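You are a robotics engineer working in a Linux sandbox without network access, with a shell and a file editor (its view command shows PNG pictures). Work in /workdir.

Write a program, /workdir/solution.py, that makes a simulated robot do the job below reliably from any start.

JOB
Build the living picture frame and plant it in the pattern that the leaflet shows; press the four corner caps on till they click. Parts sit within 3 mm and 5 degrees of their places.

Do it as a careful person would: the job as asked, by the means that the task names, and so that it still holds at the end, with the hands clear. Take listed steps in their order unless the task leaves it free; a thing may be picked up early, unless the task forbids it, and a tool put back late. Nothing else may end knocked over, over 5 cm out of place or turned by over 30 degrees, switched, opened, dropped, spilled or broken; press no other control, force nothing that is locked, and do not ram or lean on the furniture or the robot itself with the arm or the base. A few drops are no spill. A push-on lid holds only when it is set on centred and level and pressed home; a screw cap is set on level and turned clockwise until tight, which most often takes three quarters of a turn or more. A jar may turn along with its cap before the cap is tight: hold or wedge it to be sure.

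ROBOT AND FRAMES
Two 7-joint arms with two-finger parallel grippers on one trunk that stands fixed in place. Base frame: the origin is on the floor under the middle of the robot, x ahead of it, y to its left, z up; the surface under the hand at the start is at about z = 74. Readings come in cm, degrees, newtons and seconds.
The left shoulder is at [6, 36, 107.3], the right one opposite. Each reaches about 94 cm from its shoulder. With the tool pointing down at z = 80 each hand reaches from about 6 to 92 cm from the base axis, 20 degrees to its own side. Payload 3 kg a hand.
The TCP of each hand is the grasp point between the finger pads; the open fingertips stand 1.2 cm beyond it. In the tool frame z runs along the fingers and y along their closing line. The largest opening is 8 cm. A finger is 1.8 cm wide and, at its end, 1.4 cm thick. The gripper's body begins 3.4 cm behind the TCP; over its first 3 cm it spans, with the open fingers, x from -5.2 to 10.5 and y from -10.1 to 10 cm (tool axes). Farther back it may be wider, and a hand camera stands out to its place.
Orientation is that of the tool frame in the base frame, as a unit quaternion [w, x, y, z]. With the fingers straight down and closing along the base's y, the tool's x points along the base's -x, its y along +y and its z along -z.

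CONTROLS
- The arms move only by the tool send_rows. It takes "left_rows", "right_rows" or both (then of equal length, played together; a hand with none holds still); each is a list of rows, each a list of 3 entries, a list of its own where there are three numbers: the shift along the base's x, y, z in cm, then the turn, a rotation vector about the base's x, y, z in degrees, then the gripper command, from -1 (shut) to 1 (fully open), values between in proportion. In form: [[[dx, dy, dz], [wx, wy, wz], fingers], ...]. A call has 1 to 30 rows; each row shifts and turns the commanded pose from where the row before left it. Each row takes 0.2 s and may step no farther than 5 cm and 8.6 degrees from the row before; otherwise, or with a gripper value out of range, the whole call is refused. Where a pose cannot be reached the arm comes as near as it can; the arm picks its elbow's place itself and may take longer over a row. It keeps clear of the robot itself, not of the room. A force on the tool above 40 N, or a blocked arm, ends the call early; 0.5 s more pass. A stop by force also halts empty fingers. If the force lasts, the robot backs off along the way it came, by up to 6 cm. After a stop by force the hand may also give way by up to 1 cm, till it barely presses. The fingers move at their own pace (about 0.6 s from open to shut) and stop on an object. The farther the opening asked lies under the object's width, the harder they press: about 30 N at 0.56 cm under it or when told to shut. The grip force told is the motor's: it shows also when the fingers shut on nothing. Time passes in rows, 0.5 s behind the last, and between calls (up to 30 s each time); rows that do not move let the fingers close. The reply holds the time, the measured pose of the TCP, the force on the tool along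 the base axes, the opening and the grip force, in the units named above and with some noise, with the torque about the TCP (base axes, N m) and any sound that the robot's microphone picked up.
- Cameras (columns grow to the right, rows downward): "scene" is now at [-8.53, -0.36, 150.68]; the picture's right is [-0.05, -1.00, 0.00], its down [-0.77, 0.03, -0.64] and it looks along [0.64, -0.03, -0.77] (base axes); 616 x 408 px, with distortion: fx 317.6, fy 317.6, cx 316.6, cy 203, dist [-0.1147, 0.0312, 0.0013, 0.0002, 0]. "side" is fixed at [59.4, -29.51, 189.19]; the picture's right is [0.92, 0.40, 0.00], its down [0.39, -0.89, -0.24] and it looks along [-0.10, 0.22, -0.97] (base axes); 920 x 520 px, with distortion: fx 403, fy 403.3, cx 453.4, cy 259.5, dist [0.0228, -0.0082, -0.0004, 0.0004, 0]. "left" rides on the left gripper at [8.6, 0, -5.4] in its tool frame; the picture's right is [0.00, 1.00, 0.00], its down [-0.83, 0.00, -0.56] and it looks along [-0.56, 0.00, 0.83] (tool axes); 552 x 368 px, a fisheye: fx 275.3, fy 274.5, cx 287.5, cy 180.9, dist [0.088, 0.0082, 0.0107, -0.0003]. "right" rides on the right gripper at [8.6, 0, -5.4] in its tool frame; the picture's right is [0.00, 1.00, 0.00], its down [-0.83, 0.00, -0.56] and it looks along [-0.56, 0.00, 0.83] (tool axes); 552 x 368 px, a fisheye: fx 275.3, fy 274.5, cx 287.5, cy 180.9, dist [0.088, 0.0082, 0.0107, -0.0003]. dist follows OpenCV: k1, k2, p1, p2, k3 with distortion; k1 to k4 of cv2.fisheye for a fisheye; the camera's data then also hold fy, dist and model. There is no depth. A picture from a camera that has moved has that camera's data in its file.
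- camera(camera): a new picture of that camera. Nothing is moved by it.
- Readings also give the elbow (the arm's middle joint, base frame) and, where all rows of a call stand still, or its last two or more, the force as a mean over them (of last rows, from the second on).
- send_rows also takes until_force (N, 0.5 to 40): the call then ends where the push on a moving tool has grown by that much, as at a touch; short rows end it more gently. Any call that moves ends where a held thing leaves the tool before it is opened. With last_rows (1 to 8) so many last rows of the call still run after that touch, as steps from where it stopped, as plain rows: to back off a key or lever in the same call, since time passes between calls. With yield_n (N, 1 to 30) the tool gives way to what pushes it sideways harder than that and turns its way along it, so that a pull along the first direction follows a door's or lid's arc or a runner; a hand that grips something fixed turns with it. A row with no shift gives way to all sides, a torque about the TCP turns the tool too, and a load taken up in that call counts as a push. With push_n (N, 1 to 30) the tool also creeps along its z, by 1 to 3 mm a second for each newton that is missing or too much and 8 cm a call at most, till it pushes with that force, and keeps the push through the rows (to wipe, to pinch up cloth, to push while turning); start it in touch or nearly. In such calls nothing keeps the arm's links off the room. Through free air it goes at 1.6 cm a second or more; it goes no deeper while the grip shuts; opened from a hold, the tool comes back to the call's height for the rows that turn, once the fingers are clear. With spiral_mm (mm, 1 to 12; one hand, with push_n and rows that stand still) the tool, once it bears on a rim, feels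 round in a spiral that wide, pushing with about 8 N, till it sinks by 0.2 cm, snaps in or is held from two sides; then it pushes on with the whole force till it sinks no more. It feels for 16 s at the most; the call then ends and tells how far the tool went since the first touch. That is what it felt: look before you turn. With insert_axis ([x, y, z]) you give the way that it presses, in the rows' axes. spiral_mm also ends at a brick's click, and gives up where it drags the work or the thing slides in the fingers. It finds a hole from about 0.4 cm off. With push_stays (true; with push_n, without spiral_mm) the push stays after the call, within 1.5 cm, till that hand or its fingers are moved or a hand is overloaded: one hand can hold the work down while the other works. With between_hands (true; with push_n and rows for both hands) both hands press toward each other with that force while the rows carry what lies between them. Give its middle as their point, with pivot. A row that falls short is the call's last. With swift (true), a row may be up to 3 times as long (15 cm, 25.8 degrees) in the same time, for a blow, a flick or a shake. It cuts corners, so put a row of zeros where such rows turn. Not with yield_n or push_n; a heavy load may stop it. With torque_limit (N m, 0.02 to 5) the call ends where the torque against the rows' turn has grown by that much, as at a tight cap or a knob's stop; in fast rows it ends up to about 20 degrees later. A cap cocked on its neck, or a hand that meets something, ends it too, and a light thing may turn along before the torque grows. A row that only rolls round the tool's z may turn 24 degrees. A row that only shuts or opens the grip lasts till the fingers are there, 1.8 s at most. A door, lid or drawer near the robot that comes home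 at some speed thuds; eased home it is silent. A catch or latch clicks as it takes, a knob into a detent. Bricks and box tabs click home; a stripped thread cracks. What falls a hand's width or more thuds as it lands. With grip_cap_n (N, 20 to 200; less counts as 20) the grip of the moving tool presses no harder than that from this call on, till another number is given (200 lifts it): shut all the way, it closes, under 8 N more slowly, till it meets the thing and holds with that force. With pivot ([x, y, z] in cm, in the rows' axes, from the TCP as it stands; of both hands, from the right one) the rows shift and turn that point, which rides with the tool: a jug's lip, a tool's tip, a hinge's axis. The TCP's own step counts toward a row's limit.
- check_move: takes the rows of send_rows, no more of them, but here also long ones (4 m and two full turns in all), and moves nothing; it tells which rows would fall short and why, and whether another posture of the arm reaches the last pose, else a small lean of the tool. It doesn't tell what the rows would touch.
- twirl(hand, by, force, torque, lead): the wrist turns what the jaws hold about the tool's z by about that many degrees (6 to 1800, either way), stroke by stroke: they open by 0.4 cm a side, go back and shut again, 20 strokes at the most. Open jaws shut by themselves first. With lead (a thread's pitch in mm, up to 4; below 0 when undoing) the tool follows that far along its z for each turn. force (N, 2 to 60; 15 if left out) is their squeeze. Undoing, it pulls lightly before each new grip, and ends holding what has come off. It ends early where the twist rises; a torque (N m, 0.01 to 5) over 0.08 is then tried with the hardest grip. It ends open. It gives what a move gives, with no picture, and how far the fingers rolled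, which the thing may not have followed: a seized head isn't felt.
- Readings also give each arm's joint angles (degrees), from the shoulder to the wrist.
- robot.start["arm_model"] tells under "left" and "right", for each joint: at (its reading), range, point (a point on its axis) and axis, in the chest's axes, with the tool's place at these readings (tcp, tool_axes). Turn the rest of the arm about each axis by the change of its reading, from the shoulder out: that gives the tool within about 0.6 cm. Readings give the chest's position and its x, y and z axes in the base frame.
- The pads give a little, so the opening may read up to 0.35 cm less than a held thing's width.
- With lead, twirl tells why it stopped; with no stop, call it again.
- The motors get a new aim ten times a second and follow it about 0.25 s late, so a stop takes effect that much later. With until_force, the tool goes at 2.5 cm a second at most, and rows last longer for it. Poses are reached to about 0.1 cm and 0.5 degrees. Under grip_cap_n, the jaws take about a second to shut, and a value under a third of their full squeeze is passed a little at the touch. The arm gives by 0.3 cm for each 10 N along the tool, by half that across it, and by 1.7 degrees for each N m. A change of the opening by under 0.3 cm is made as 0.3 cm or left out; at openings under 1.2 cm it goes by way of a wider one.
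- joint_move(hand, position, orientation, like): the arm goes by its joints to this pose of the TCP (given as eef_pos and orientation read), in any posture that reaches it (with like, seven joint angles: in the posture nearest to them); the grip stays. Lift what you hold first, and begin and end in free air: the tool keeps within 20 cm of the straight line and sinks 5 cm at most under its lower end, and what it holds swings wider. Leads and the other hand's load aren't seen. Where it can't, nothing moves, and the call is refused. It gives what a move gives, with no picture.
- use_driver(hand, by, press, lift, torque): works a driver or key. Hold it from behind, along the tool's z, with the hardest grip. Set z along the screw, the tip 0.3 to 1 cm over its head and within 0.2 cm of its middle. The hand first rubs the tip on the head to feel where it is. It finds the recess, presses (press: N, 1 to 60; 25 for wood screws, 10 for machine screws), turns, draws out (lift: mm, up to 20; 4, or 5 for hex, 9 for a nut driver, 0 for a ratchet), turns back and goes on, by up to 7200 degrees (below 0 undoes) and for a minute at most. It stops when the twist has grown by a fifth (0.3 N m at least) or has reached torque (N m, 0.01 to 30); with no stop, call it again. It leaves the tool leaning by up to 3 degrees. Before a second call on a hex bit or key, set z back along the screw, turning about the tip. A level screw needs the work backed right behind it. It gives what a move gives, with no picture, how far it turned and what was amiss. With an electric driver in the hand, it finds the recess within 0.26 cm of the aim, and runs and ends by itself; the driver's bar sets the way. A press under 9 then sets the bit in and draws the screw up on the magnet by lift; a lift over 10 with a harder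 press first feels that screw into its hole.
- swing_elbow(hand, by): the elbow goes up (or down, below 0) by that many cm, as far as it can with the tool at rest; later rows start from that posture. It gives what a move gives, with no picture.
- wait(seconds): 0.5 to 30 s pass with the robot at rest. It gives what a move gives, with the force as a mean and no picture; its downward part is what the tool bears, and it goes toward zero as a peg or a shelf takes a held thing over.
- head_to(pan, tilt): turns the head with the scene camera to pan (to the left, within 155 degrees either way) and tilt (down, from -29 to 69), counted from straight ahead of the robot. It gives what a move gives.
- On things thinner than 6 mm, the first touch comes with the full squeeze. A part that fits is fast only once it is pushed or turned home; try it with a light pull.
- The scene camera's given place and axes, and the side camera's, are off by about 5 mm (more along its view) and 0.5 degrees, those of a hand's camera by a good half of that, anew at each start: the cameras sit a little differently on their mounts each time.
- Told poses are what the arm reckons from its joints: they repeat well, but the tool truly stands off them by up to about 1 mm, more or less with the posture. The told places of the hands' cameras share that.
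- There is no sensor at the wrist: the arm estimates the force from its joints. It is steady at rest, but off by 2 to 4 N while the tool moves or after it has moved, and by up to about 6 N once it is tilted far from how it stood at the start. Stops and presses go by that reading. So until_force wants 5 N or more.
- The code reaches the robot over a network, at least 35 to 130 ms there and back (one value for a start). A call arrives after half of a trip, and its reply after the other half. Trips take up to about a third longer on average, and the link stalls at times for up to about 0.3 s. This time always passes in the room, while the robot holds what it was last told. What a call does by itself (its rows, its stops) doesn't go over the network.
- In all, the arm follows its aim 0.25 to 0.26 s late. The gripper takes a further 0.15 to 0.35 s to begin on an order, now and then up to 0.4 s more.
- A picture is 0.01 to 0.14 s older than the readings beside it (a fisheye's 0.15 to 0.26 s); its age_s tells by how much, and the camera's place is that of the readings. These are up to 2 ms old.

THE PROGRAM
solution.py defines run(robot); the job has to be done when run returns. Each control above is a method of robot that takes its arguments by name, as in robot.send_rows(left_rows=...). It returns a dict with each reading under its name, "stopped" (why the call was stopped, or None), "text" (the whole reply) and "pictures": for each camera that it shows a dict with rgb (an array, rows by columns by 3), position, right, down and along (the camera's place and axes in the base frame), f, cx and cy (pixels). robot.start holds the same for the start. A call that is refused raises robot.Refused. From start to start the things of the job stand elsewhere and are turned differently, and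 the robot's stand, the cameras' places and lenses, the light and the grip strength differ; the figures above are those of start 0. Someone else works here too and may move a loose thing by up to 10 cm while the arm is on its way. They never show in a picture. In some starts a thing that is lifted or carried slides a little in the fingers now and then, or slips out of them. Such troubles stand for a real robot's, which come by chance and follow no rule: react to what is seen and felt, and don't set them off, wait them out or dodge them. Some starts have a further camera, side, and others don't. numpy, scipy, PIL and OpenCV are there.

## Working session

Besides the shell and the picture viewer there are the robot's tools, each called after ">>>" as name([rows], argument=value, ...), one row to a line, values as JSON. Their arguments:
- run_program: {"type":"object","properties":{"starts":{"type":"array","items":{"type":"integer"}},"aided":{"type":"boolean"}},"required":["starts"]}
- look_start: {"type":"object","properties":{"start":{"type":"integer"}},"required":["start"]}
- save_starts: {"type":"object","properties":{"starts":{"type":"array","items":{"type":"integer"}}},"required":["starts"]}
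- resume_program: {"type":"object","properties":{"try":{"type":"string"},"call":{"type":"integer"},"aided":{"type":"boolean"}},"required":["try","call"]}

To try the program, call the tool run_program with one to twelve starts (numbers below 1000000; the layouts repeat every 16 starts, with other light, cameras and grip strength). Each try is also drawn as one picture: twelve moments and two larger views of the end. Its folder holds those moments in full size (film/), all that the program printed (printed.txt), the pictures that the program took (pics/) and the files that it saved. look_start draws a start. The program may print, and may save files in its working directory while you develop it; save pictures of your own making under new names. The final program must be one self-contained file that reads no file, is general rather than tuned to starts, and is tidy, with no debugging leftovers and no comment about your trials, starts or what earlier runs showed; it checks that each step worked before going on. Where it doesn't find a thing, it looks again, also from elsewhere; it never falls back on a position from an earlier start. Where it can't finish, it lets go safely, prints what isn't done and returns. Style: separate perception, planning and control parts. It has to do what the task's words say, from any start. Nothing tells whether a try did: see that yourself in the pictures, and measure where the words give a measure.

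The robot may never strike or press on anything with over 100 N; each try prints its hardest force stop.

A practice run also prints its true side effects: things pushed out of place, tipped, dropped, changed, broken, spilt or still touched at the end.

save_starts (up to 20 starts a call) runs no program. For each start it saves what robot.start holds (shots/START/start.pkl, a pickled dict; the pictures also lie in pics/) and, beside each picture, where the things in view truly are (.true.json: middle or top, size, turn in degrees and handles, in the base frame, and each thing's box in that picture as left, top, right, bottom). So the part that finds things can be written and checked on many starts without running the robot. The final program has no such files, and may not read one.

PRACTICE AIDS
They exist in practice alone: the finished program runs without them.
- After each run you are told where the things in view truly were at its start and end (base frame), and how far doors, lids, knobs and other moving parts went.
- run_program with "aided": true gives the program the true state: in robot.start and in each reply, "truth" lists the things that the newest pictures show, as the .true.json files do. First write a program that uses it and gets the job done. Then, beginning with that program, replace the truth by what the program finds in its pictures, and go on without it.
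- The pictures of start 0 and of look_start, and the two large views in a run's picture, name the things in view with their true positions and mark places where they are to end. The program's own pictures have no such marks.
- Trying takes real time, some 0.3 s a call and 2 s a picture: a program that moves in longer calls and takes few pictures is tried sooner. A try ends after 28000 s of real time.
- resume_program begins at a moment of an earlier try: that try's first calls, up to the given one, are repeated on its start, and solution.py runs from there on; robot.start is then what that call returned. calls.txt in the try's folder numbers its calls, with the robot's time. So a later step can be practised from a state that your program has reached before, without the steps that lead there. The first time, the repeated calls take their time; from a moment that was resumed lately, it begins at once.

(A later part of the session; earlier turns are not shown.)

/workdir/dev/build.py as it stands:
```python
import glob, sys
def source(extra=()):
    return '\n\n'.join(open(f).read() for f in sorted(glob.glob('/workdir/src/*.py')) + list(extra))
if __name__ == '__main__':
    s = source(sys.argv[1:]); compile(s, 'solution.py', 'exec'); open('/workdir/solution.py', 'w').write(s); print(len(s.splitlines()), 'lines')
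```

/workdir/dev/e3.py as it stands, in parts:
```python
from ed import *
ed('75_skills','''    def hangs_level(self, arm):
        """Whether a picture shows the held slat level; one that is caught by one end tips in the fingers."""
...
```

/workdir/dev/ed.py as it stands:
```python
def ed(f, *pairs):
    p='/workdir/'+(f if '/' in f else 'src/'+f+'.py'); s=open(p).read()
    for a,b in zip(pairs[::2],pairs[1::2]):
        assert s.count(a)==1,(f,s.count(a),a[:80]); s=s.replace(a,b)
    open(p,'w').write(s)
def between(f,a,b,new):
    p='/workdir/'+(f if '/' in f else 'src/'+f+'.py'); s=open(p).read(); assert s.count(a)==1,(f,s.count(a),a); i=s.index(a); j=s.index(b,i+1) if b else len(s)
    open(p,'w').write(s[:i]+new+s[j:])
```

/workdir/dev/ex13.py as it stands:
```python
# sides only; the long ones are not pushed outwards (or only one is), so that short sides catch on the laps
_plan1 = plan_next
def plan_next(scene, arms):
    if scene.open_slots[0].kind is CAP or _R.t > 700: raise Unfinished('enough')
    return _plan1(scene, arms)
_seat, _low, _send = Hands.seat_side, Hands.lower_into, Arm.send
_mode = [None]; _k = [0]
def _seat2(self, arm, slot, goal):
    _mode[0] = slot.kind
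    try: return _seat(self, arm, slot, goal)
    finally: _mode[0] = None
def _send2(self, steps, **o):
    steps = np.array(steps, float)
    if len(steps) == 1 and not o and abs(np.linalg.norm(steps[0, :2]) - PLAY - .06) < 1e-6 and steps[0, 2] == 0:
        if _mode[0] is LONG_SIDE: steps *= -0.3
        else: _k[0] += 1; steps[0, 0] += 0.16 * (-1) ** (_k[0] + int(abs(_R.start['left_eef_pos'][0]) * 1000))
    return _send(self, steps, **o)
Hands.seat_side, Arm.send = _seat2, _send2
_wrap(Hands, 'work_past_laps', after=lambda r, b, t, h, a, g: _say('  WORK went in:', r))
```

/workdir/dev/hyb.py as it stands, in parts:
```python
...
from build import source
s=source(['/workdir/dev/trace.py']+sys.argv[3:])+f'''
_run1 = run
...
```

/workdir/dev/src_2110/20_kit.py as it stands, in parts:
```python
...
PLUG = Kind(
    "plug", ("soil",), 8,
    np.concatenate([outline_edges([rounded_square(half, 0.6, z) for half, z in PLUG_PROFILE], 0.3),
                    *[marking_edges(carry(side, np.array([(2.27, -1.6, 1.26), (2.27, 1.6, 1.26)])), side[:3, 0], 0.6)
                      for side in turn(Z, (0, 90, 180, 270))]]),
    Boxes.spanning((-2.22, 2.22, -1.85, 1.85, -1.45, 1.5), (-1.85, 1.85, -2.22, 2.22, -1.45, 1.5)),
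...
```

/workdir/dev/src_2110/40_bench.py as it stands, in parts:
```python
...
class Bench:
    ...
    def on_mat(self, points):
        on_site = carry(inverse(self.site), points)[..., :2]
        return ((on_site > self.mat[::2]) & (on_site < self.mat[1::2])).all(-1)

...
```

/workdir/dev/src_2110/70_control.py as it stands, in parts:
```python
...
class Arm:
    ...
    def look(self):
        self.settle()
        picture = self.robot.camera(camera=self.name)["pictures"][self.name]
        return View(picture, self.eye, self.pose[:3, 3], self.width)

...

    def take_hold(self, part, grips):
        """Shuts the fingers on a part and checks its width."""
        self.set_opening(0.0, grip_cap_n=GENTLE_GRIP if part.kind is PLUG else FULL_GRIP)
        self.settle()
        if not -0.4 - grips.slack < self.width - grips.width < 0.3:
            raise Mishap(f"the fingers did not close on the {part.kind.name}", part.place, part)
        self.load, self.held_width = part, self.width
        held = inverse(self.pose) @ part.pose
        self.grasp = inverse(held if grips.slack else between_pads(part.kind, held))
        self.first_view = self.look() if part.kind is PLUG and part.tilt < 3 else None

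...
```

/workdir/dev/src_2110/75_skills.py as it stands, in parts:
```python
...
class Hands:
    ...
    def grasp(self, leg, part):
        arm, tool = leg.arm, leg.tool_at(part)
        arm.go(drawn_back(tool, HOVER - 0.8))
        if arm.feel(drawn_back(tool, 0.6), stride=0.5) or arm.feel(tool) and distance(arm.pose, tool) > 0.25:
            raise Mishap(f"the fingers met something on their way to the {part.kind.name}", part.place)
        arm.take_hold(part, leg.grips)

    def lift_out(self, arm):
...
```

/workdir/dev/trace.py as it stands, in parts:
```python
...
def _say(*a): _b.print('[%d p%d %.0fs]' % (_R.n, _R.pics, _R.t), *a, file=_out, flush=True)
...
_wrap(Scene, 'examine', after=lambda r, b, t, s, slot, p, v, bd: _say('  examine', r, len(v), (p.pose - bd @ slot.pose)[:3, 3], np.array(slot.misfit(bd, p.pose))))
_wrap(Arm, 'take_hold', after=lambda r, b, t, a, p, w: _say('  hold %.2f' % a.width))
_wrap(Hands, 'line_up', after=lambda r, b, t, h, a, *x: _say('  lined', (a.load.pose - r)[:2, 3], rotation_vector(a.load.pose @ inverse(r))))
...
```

```bash
cd /workdir/dev; cat > e4.py <<'E'
from ed import *
ed('70_control','''    def take_hold(self, part, grips):
''','''    def take_hold(self, part, grips, stands_level):
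''','self.look() if part.kind is PLUG and part.tilt < 3 else None','self.look() if part.kind is PLUG and stands_level else None')
ed('75_skills','''        arm.take_hold(part, leg.grips)
''','''        arm.take_hold(part, leg.grips, part.tilt < 3 and self.bench.on_mat(part.place))
''')
ed('dev/trace.py',"after=lambda r, b, t, a, p, w: _say('  hold","after=lambda r, b, t, a, *x: _say('  hold")
E
python3 e4.py; grep -n take_hold ex*.py; cd ..; echo "_wrap(Hands, 'work_past_laps', after=lambda r, b, t, h, a, g: _say('  WORK went in:', r))" > /tmp/l.txt; sed -i '/^_run = run/e cat /tmp/l.txt' dev/trace.py; sed -i '/WORK went in/d' dev/ex13.py; python3 dev/build.py dev/trace.py; python3 dev/lint.py x
```

```text
2779 lines
unknown attrs set()
unused set()
unused local seat_cap {'slot'}
```

>>> run_program(starts=[320,324,326,328,331,333,335,345], aided=true)

```text
start 320: the program ran to its end; ended at 1120 s after 736 calls; force stops 0; side effects: none; picture: runs/047_start320/film.png
truly, at the start (base frame, cm): long frame side middle [55.0, -24.0, 76.9], turned 0.0 degrees; short frame side middle [75.6, -44.7, 76.9], turned 178.0 degrees; long frame side middle [55.0, -29.5, 76.9], turned 0.0 degrees; short frame side middle [61.5, -40.2, 76.9], turned 0.0 degrees; long divider middle [41.5, -4.5, 76.8], turned -90.0 degrees; short divider middle [44.5, -36.0, 76.6], turned 0.0 degrees; short divider middle [44.5, -40.5, 76.6], turned 0.0 degrees; short divider middle [44.5, -45.0, 76.6], turned 0.0 degrees; purple echeveria plug middle [56.4, 15.6, 77.8], turned 93.0 degrees; blue echeveria plug middle [41.2, 38.5, 77.8], turned 105.0 degrees; golden sedum plug middle [65.8, 14.0, 77.9], turned 136.0 degrees; houseleek plug middle [46.5,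 17.4, 77.8], turned -90.0 degrees; houseleek plug middle [48.9, 36.6, 77.8], turned 134.0 degrees; golden sedum plug middle [46.5, 26.2, 77.9], turned -90.0 degrees; blue echeveria plug middle [67.9, 25.2, 77.8], turned -173.0 degrees; purple echeveria plug middle [70.2, 35.8, 77.8], turned 38.0 degrees
truly, at the end (base frame, cm): long frame side middle [51.0, -4.9, 78.1], turned 90.0 degrees; short frame side middle [57.5, -17.1, 78.1], turned -180.0 degrees; long frame side middle [63.9, -4.8, 78.1], turned 90.0 degrees; short frame side middle [57.4, 7.4, 78.1], turned 0.0 degrees; long divider middle [57.4, -4.9, 77.6], turned -90.0 degrees; short divider middle [57.4, 0.9, 77.8], turned 1.0 degrees; short divider middle [57.5, -4.9, 77.8], turned 0.0 degrees; short divider middle [57.5, -10.7, 77.8], turned 0.0 degrees; purple echeveria plug middle [60.3, 3.8, 79.0], turned 91.0 degrees; blue echeveria plug middle [54.6, -7.9, 79.0], turned 0.0 degrees; golden sedum plug middle [54.6, -2.0, 79.1], turned 1.0 degrees; houseleek plug middle [60.4, -13.5, 79.0], turned 180.0 degrees; houseleek plug middle [54.5, 3.8, 79.0], turned 91.0 degrees; golden sedum plug middle [60.3, -7.7, 79.1], turned -179.0 degrees; blue echeveria plug middle [60.4, -1.9, 79.0], turned 90.0 degrees; purple echeveria plug middle [54.6, -13.6, 79.0], turned -90.0 degrees
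The frame is built and planted.

start 324: the program ran to its end; ended at 1536 s after 982 calls; force stops 0; side effects: none; picture: runs/047_start324/film.png
truly, at the start (base frame, cm): long frame side middle [55.0, -14.0, 76.9], turned 0.0 degrees; short frame side middle [61.3, -27.2, 76.9], turned -21.0 degrees; long frame side middle [55.0, -19.5, 76.9], turned 0.0 degrees; short frame side middle [61.1, -39.4, 76.9], turned 3.0 degrees; long divider middle [41.5, 5.5, 76.8], turned -90.0 degrees; short divider middle [44.5, -26.0, 76.6], turned 0.0 degrees; short divider middle [44.5, -30.5, 76.6], turned 0.0 degrees; short divider middle [44.5, -35.0, 76.6], turned 0.0 degrees; purple echeveria plug middle [59.4, 27.6, 77.8], turned 109.0 degrees; blue echeveria plug middle [73.4, 33.7, 77.8], turned 155.0 degrees; golden sedum plug middle [65.5, 36.2, 77.9], turned -90.0 degrees; houseleek plug middle [54.5, 52.3, 77.4], turned -151.0 degrees; houseleek plug middle [57.5, 43.6, 77.8], turned -58.0 degrees; golden sedum plug middle [66.0, 25.6, 77.9], turned 180.0 degrees; blue echeveria plug middle [56.0, 36.2, 77.8], turned -90.0 degrees; purple echeveria plug middle [72.9, 48.2, 77.8], turned 107.0 degrees
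truly, at the end (base frame, cm): long frame side middle [50.7, 5.9, 78.1], turned 89.0 degrees; short frame side middle [57.0, -6.5, 78.1], turned -1.0 degrees; long frame side middle [63.6, 5.7, 78.1], turned 89.0 degrees; short frame side middle [57.3, 18.0, 78.1], turned -1.0 degrees; long divider middle [57.2, 5.8, 77.6], turned -91.0 degrees; short divider middle [57.2, 5.8, 77.8], turned -1.0 degrees; short divider middle [57.3, 11.6, 77.8], turned -1.0 degrees; short divider middle [57.1, 0.0, 77.8], turned -1.0 degrees; purple echeveria plug middle [54.1, -2.8, 79.0], turned 89.0 degrees; blue echeveria plug middle [60.2, 8.6, 79.0], turned 89.0 degrees; golden sedum plug middle [60.1, 2.8, 79.1], turned -2.0 degrees; houseleek plug middle [54.4, 14.5, 79.0], turned 89.0 degrees; houseleek plug middle [59.9, -2.8, 79.0], turned 179.0 degrees; golden sedum plug middle [54.4, 8.7, 79.1], turned -91.0 degrees; blue echeveria plug middle [54.3, 3.0, 79.0], turned 179.0 degrees; purple echeveria plug middle [60.2, 14.4, 79.0], turned 89.0 degrees
The frame is built and planted.

start 326: the program ran to its end; ended at 1332 s after 877 calls; force stops 0; side effects: none; picture: runs/047_start326/film.png
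truly, at the start (base frame, cm): long frame side middle [65.0, -14.0, 76.9], turned 0.0 degrees; short frame side middle [71.5, -25.0, 76.9], turned 0.0 degrees; long frame side middle [65.0, -19.5, 76.9], turned 0.0 degrees; short frame side middle [85.8, -25.4, 76.9], turned 103.0 degrees; long divider middle [51.5, 5.5, 76.8], turned -90.0 degrees; short divider middle [54.5, -26.0, 76.6], turned 0.0 degrees; short divider middle [54.5, -30.5, 76.6], turned 0.0 degrees; short divider middle [54.5, -35.0, 76.6], turned 0.0 degrees; purple echeveria plug middle [74.3, 23.5, 77.8], turned -117.0 degrees; blue echeveria plug middle [50.7, 49.4, 77.8], turned -30.0 degrees; golden sedum plug middle [73.0, 33.9, 77.9], turned -126.0 degrees; houseleek plug middle [56.5, 27.4, 77.8], turned -90.0 degrees; houseleek plug middle [63.7, 47.2, 77.8], turned -172.0 degrees; golden sedum plug middle [83.1, 44.3, 77.9], turned -18.0 degrees; blue echeveria plug middle [84.3, 31.7, 77.8], turned 42.0 degrees; purple echeveria plug middle [72.5, 44.7, 77.8], turned 93.0 degrees
truly, at the end (base frame, cm): long frame side middle [60.6, 5.8, 78.1], turned 90.0 degrees; short frame side middle [67.1, 17.9, 78.1], turned 0.0 degrees; long frame side middle [73.4, 5.6, 78.1], turned 90.0 degrees; short frame side middle [66.9, -6.5, 78.1], turned 0.0 degrees; long divider middle [67.0, 5.8, 77.6], turned -90.0 degrees; short divider middle [67.0, 0.0, 77.8], turned 0.0 degrees; short divider middle [67.0, 11.5, 77.8], turned 0.0 degrees; short divider middle [67.0, 5.7, 77.8], turned 0.0 degrees; purple echeveria plug middle [64.1, -2.9, 79.0], turned 179.0 degrees; blue echeveria plug middle [69.9, 8.7, 79.0], turned 90.0 degrees; golden sedum plug middle [69.9, 2.9, 79.1],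 turned 179.0 degrees; houseleek plug middle [64.2, 14.4, 79.0], turned -91.0 degrees; houseleek plug middle [69.8, -3.0, 79.0], turned 180.0 degrees; golden sedum plug middle [64.2, 8.7, 79.1], turned 0.0 degrees; blue echeveria plug middle [64.1, 2.9, 79.0], turned 90.0 degrees; purple echeveria plug middle [70.0, 14.4, 79.0], turned 90.0 degrees
The frame is built and planted.

start 328: the program ran to its end; ended at 974 s after 646 calls; force stops 0; side effects: none; picture: runs/047_start328/film.png
truly, at the start (base frame, cm): long frame side middle [60.0, -19.0, 76.9], turned 0.0 degrees; short frame side middle [79.9, -32.3, 76.9], turned -107.0 degrees; long frame side middle [60.0, -24.5, 76.9], turned 0.0 degrees; short frame side middle [66.5, -35.2, 76.9], turned 0.0 degrees; long divider middle [46.5, 0.5, 76.8], turned -90.0 degrees; short divider middle [49.5, -31.0, 76.6], turned 0.0 degrees; short divider middle [49.5, -35.5, 76.6], turned 0.0 degrees; short divider middle [49.5, -40.0, 76.6], turned 0.0 degrees; purple echeveria plug middle [44.8, 45.3, 77.8], turned -52.0 degrees; blue echeveria plug middle [53.7, 42.4, 77.8], turned 34.0 degrees; golden sedum plug middle [72.3, 28.2, 77.9], turned -76.0 degrees; houseleek plug middle [64.3, 22.1, 77.8], turned -157.0 degrees; houseleek plug middle [65.8, 28.9, 77.8], turned -87.0 degrees; golden sedum plug middle [51.5, 31.2, 77.9], turned -90.0 degrees; blue echeveria plug middle [79.4, 32.2, 77.8], turned -153.0 degrees; purple echeveria plug middle [72.6, 41.0, 77.8], turned 156.0 degrees
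truly, at the end (base frame, cm): long frame side middle [55.3, 0.4, 78.1], turned 89.0 degrees; short frame side middle [61.6, -11.9, 78.1], turned 179.0 degrees; long frame side middle [68.2, 0.3, 78.1], turned 90.0 degrees; short frame side middle [61.9, 12.6, 78.1], turned 0.0 degrees; long divider middle [61.7, 0.5, 77.6], turned -91.0 degrees; short divider middle [61.6, 0.4, 77.8], turned -1.0 degrees; short divider middle [61.7, 6.2, 77.8], turned -1.0 degrees; short divider middle [61.6, -5.3, 77.8], turned 1.0 degrees; purple echeveria plug middle [64.7, 9.1, 79.0], turned -91.0 degrees; blue echeveria plug middle [64.7, 3.3, 79.0], turned -90.0 degrees; golden sedum plug middle [59.0, 3.3, 79.1], turned 180.0 degrees; houseleek plug middle [64.6, -8.2, 79.0], turned 178.0 degrees; houseleek plug middle [59.0, 9.2, 79.0], turned -90.0 degrees; golden sedum plug middle [64.7, -2.4, 79.1], turned 180.0 degrees; blue echeveria plug middle [58.9, -2.4, 79.0], turned 90.0 degrees; purple echeveria plug middle [58.8, -8.3, 79.0], turned 89.0 degrees
The frame is built and planted.

start 331: the program ran to its end; ended at 1031 s after 699 calls; force stops 0; side effects: none; picture: runs/047_start331/film.png
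truly, at the start (base frame, cm): long frame side middle [55.0, -19.0, 76.9], turned 0.0 degrees; short frame side middle [61.5, -30.0, 76.9], turned 0.0 degrees; long frame side middle [55.0, -24.5, 76.9], turned 0.0 degrees; short frame side middle [61.5, -35.2, 76.9], turned 0.0 degrees; long divider middle [41.5, 0.5, 76.8], turned -90.0 degrees; short divider middle [44.5, -31.0, 76.6], turned 0.0 degrees; short divider middle [44.5, -35.5, 76.6], turned 0.0 degrees; short divider middle [44.5, -40.0, 76.6], turned 0.0 degrees; purple echeveria plug middle [62.9, 18.4, 77.8], turned 163.0 degrees; blue echeveria plug middle [48.5, 43.2, 77.8], turned 100.0 degrees; golden sedum plug middle [73.0, 39.0, 77.9], turned 92.0 degrees; houseleek plug middle [46.5, 22.4, 77.8], turned -90.0 degrees; houseleek plug middle [40.2, 39.8, 77.8], turned -9.0 degrees; golden sedum plug middle [64.5, 40.2, 77.9], turned -178.0 degrees; blue echeveria plug middle [55.4, 47.0, 77.4], turned -177.0 degrees; purple echeveria plug middle [71.6, 27.9, 77.8], turned 176.0 degrees
truly, at the end (base frame, cm): long frame side middle [50.7, 0.5, 78.1], turned 90.0 degrees; short frame side middle [57.1, 12.7, 78.1], turned 0.0 degrees; long frame side middle [63.6, 0.6, 78.1], turned 90.0 degrees; short frame side middle [57.2, -11.8, 78.1], turned 0.0 degrees; long divider middle [57.2, 0.5, 77.6], turned -90.0 degrees; short divider middle [57.2, 0.5, 77.8], turned 0.0 degrees; short divider middle [57.2, 6.3, 77.8], turned 1.0 degrees; short divider middle [57.2, -5.3, 77.8], turned 0.0 degrees; purple echeveria plug middle [54.4, -8.2, 79.0], turned -179.0 degrees; blue echeveria plug middle [60.1, 3.4, 79.0], turned 0.0 degrees; golden sedum plug middle [59.9, -2.4, 79.1], turned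 1.0 degrees; houseleek plug middle [60.1, -8.2, 79.0], turned -180.0 degrees; houseleek plug middle [54.3, 9.2, 79.0], turned 0.0 degrees; golden sedum plug middle [54.2, 3.3, 79.1], turned 90.0 degrees; blue echeveria plug middle [54.2, -2.5, 79.0], turned -179.0 degrees; purple echeveria plug middle [60.1, 9.2, 79.0], turned -179.0 degrees
The frame is built and planted.

start 333: the program ran to its end; ended at 1071 s after 696 calls; force stops 0; side effects: none; picture: runs/047_start333/film.png
truly, at the start (base frame, cm): long frame side middle [50.0, -19.0, 76.9], turned 0.0 degrees; short frame side middle [56.5, -30.0, 76.9], turned 0.0 degrees; long frame side middle [50.0, -24.5, 76.9], turned 0.0 degrees; short frame side middle [67.9, -36.0, 76.9], turned 0.0 degrees; long divider middle [36.5, 0.5, 76.8], turned -90.0 degrees; short divider middle [39.5, -31.0, 76.6], turned 0.0 degrees; short divider middle [39.5, -35.5, 76.6], turned 0.0 degrees; short divider middle [39.5, -40.0, 76.6], turned 0.0 degrees; purple echeveria plug middle [51.7, 47.7, 77.3], turned -85.0 degrees; blue echeveria plug middle [34.9, 43.4, 77.8], turned 23.0 degrees; golden sedum plug middle [72.9, 26.9, 77.9], turned -171.0 degrees; houseleek plug middle [41.5, 22.4, 77.8], turned -90.0 degrees; houseleek plug middle [69.4, 35.1, 77.8], turned 122.0 degrees; golden sedum plug middle [44.2, 41.8, 77.9], turned 166.0 degrees; blue echeveria plug middle [64.4, 43.9, 77.8], turned 1.0 degrees; purple echeveria plug middle [53.4, 23.8, 77.8], turned -60.0 degrees
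truly, at the end (base frame, cm): long frame side middle [45.8, 0.5, 78.1], turned 90.0 degrees; short frame side middle [52.3, -11.8, 78.1], turned 0.0 degrees; long frame side middle [58.7, 0.4, 78.1], turned 90.0 degrees; short frame side middle [52.1, 12.7, 78.1], turned 0.0 degrees; long divider middle [52.2, 0.5, 77.6], turned -90.0 degrees; short divider middle [52.3, 0.5, 77.8], turned 0.0 degrees; short divider middle [52.2, -5.3, 77.8], turned 0.0 degrees; short divider middle [52.2, 6.3, 77.8], turned 0.0 degrees; purple echeveria plug middle [49.3, -8.3, 79.0], turned -180.0 degrees; blue echeveria plug middle [49.4, -2.5, 79.0], turned -90.0 degrees; golden sedum plug middle [49.4, 3.3, 79.1], turned -180.0 degrees; houseleek plug middle [55.1, -8.2, 79.0], turned -180.0 degrees; houseleek plug middle [49.3, 9.2, 79.0], turned 91.0 degrees; golden sedum plug middle [55.1, -2.4, 79.1], turned 90.0 degrees; blue echeveria plug middle [55.1, 3.3, 79.0], turned -89.0 degrees; purple echeveria plug middle [55.2, 9.2, 79.0], turned -90.0 degrees
The frame is built and planted.

start 335: the program ran to its end; ended at 1058 s after 685 calls; force stops 0; side effects: none; picture: runs/047_start335/film.png
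truly, at the start (base frame, cm): long frame side middle [70.0, -29.0, 76.9], turned 0.0 degrees; short frame side middle [88.7, -40.5, 76.9], turned 8.0 degrees; long frame side middle [70.0, -34.5, 76.9], turned 0.0 degrees; short frame side middle [88.3, -54.1, 76.9], turned -94.0 degrees; long divider middle [56.5, -9.5, 76.8], turned -90.0 degrees; short divider middle [59.5, -41.0, 76.6], turned 0.0 degrees; short divider middle [59.5, -45.5, 76.6], turned 0.0 degrees; short divider middle [59.5, -50.0, 76.6], turned 0.0 degrees; purple echeveria plug middle [87.0, 34.6, 77.8], turned -47.0 degrees; blue echeveria plug middle [53.3, 36.8, 77.5], turned 106.0 degrees; golden sedum plug middle [84.4, 20.8, 77.9], turned 0.0 degrees; houseleek plug middle [61.5, 12.4, 77.8], turned -90.0 degrees; houseleek plug middle [70.5, 34.0, 77.8], turned -136.0 degrees; golden sedum plug middle [81.5, 13.0, 77.9], turned 159.0 degrees; blue echeveria plug middle [72.8, 25.6, 77.8], turned 106.0 degrees; purple echeveria plug middle [83.1, 27.5, 77.8], turned 5.0 degrees
truly, at the end (base frame, cm): long frame side middle [65.7, -9.4, 78.1], turned 90.0 degrees; short frame side middle [72.2, 2.8, 78.1], turned 0.0 degrees; long frame side middle [78.6, -9.4, 78.1], turned 90.0 degrees; short frame side middle [72.1, -21.7, 78.1], turned 0.0 degrees; long divider middle [72.2, -9.5, 77.6], turned -90.0 degrees; short divider middle [72.2, -9.4, 77.8], turned 0.0 degrees; short divider middle [72.2, -3.7, 77.8], turned 0.0 degrees; short divider middle [72.3, -15.3, 77.8], turned 0.0 degrees; purple echeveria plug middle [69.3, -18.2, 79.0], turned -90.0 degrees; blue echeveria plug middle [69.4, -12.4, 79.0], turned 90.0 degrees; golden sedum plug middle [69.3, -6.6,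 79.1], turned 0.0 degrees; houseleek plug middle [75.1, -18.1, 79.0], turned 0.0 degrees; houseleek plug middle [69.4, -0.7, 79.0], turned -90.0 degrees; golden sedum plug middle [75.1, -12.4, 79.1], turned 180.0 degrees; blue echeveria plug middle [75.2, -6.6, 79.0], turned 91.0 degrees; purple echeveria plug middle [75.2, -0.8, 79.0], turned 90.0 degrees
The frame is built and planted.

start 345: the program ran to its end; ended at 1224 s after 784 calls; force stops 0; side effects: none; picture: runs/047_start345/film.png
truly, at the start (base frame, cm): long frame side middle [70.0, -19.0, 76.9], turned 0.0 degrees; short frame side middle [76.5, -30.0, 76.9], turned 0.0 degrees; long frame side middle [70.0, -24.5, 76.9], turned 0.0 degrees; short frame side middle [81.6, -45.2, 76.8], turned -120.0 degrees; long divider middle [56.5, 0.5, 76.8], turned -90.0 degrees; short divider middle [59.5, -31.0, 76.6], turned 0.0 degrees; short divider middle [59.5, -35.5, 76.6], turned 0.0 degrees; short divider middle [59.5, -40.0, 76.6], turned 0.0 degrees; purple echeveria plug middle [76.1, 21.4, 77.8], turned -153.0 degrees; blue echeveria plug middle [61.8, 44.2, 77.8], turned -93.0 degrees; golden sedum plug middle [83.3, 32.5, 77.9], turned -89.0 degrees; houseleek plug middle [61.5, 22.4, 77.8], turned -90.0 degrees; houseleek plug middle [53.6, 41.7, 77.8], turned -4.0 degrees; golden sedum plug middle [73.2, 37.8, 77.9], turned -37.0 degrees; blue echeveria plug middle [90.1, 40.5, 77.8], turned -153.0 degrees; purple echeveria plug middle [73.8, 47.7, 77.3], turned 83.0 degrees
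truly, at the end (base frame, cm): long frame side middle [65.8, 0.5, 78.1], turned 90.0 degrees; short frame side middle [72.2, 12.7, 78.1], turned 0.0 degrees; long frame side middle [78.6, 0.5, 78.1], turned 90.0 degrees; short frame side middle [72.2, -11.8, 78.1], turned 180.0 degrees; long divider middle [72.2, 0.6, 77.6], turned -90.0 degrees; short divider middle [72.2, 0.5, 77.8], turned 0.0 degrees; short divider middle [72.2, -5.3, 77.8], turned 0.0 degrees; short divider middle [72.2, 6.3, 77.8], turned 0.0 degrees; purple echeveria plug middle [75.2, 9.2, 79.0], turned -90.0 degrees; blue echeveria plug middle [75.2, 3.3, 79.0], turned 179.0 degrees; golden sedum plug middle [75.2, -2.4, 79.1], turned -180.0 degrees; houseleek plug middle [75.3, -8.2, 79.0], turned 0.0 degrees; houseleek plug middle [69.5, 9.2, 79.0], turned 0.0 degrees; golden sedum plug middle [69.4, 3.5, 79.1], turned -90.0 degrees; blue echeveria plug middle [69.3, -2.5, 79.0], turned -179.0 degrees; purple echeveria plug middle [69.4, -8.1, 79.0], turned 0.0 degrees
The frame is built and planted.
```

```bash
cd /workdir; python3 dev/judge.py 047 2>&1 | tail -30; python3 dev/anom.py 047 2>&1 | tail -40; ls
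```

```text
047_start320 1120s long frame 0.06 0.0 0 0|short frame 0.07 0.0 0 0|long div 0.06 0.0 0 0|short div 0.07 0.0 1 0|plug 0.13 0.1 1 0
047_start324 1536s long frame 0.08 0.0 0 0|short frame 0.07 0.0 0 0|long div 0.04 0.0 0 0|short div 0.06 0.0 0 0|plug 0.18 0.1 1 0
047_start326 1332s long frame 0.06 0.0 0 0|short frame 0.01 0.0 0 0|long div 0.09 0.0 0 0|short div 0.10 0.0 0 0|plug 0.11 0.1 1 0
047_start328 974s long frame 0.09 0.0 1 0|short frame 0.08 0.0 1 0|long div 0.13 0.0 0 0|short div 0.13 0.0 2 2|plug 0.20 0.1 1 0
047_start331 1031s long frame 0.10 0.0 0 0|short frame 0.08 0.0 0 0|long div 0.04 0.0 0 0|short div 0.05 0.0 1 0|plug 0.18 0.1 1 0
047_start333 1071s long frame 0.12 0.0 0 0|short frame 0.07 0.0 0 0|long div 0.05 0.0 0 0|short div 0.08 0.0 0 0|plug 0.12 0.1 1 0
047_start335 1058s long frame 0.09 0.0 0 0|short frame 0.08 0.0 0 0|long div 0.06 0.0 0 0|short div 0.14 0.0 0 0|plug 0.14 0.1 1 0
047_start345 1224s long frame 0.03 0.0 0 0|short frame 0.07 0.0 0 0|long div 0.13 0.0 0 0|short div 0.03 0.0 0 0|plug 0.20 0.1 1 0
64 plugs mean [0.04 0.02] sd [0.07 0.06] largest [0.16 0.16 0.18 0.18 0.18 0.2  0.2  0.2 ]
47_start320 | 275/p47 spiral; 327/p52 spiral; 333/p53 board [0.22, -0.2, -0.01]; 559/p90 examine False; 562/p91 examine False; 565/p92 examine False; 565/p92 M: green plug at x -2.9, y 8.7 does not sit in its; 613/p103 examine False
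47_start324 | 108/p26 board [0.23, 0.06, -0.41]; 190/p39 board [-0.03, 0.21, -0.15]; 216/p42 M: cap slipped out of fingers.; 265/p49 M: fingers did not close on cap.; 520/p85 M: purple plug at x 2.9, y 8.7 may hang askew and ; 621/p104 M: gold plug at x 2.9, y -2.9 may hang askew and h; 647/p109 examine False; 715/p120 M: plug slipped out of fingers.; 753/p127 M: green plug at x -2.9, y 8.7 may hang askew and ; 779/p132 examine False; 791/p134 M: plug slipped out of fingers.; 806/p138 examine False; 855/p146 held [0.0, -0.2, 4.7] 0.80; 861/p147 M: gold plug at x -2.9, y 2.9 may hang askew and h; 888/p152 examine False
47_start326 | 100/p24 M: long side slipped out of fingers.; 377/p59 held [0.0, 1.1, 2.4] 0.95; 404/p63 held [0.1, 1.6, 2.0] 0.95; 503/p79 examine False; 506/p80 examine False; 509/p81 examine False; 509/p81 M: blue plug at x 2.9, y 2.9 does not sit in its p; 537/p88 held [-0.0, 0.7, -8.2] 0.52; 555/p92 examine False; 605/p101 M: gold plug at x 2.9, y -2.9 may hang askew and h; 628/p106 examine False; 673/p114 held [-0.0, -0.0, -4.6] 0.77; 679/p115 M: green plug at x 2.9, y -8.7 may hang askew and ; 703/p120 examine False; 827/p142 M: plug slipped out of fingers.
47_start328 | 226/p43 spiral; 242/p45 board [0.12, 0.3, 0.18]; 274/p47 spiral; 408/p64 spiral; 415/p65 board [-0.38, -0.21, -0.5]
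47_start331 | 610/p98 M: blue plug at x -2.9, y -2.9 may hang askew and ; 634/p103 examine False
47_start333 | 279/p47 spiral; 640/p103 M: purple plug at x -2.9, y -8.7 may hang askew an; 663/p107 examine False
47_start335 | 600/p98 M: blue plug at x -2.9, y -2.9 may hang askew and ; 623/p103 examine False; 678/p113 examine False
47_start345 | 219/p43 board [-0.12, -0.21, 0.13]; 259/p46 M: cap lies otherwise than planned for.; 651/p106 M: blue plug at x -2.9, y -2.9 may hang askew and ; 677/p111 examine False; 719/p118 held [-0.1, 0.0, 6.4] 0.79; 725/p119 M: purple plug at x -2.9, y -8.7 may hang askew an; 749/p124 examine False
dev
pics
runs
shots
solution.py
src
start0
```

```bash
cd /workdir; rm -rf dev/src_2210; cp -r src dev/src_2210; python3 dev/build.py dev/trace.py; python3 dev/lint.py x; wc -l solution.py; df -h . | tail -1; du -sh runs
```

```text
2779 lines
unknown attrs set()
unused set()
unused local seat_cap {'slot'}
2779 solution.py
/dev/vda        252G   11G   71G  14% /
8.5G	runs
```

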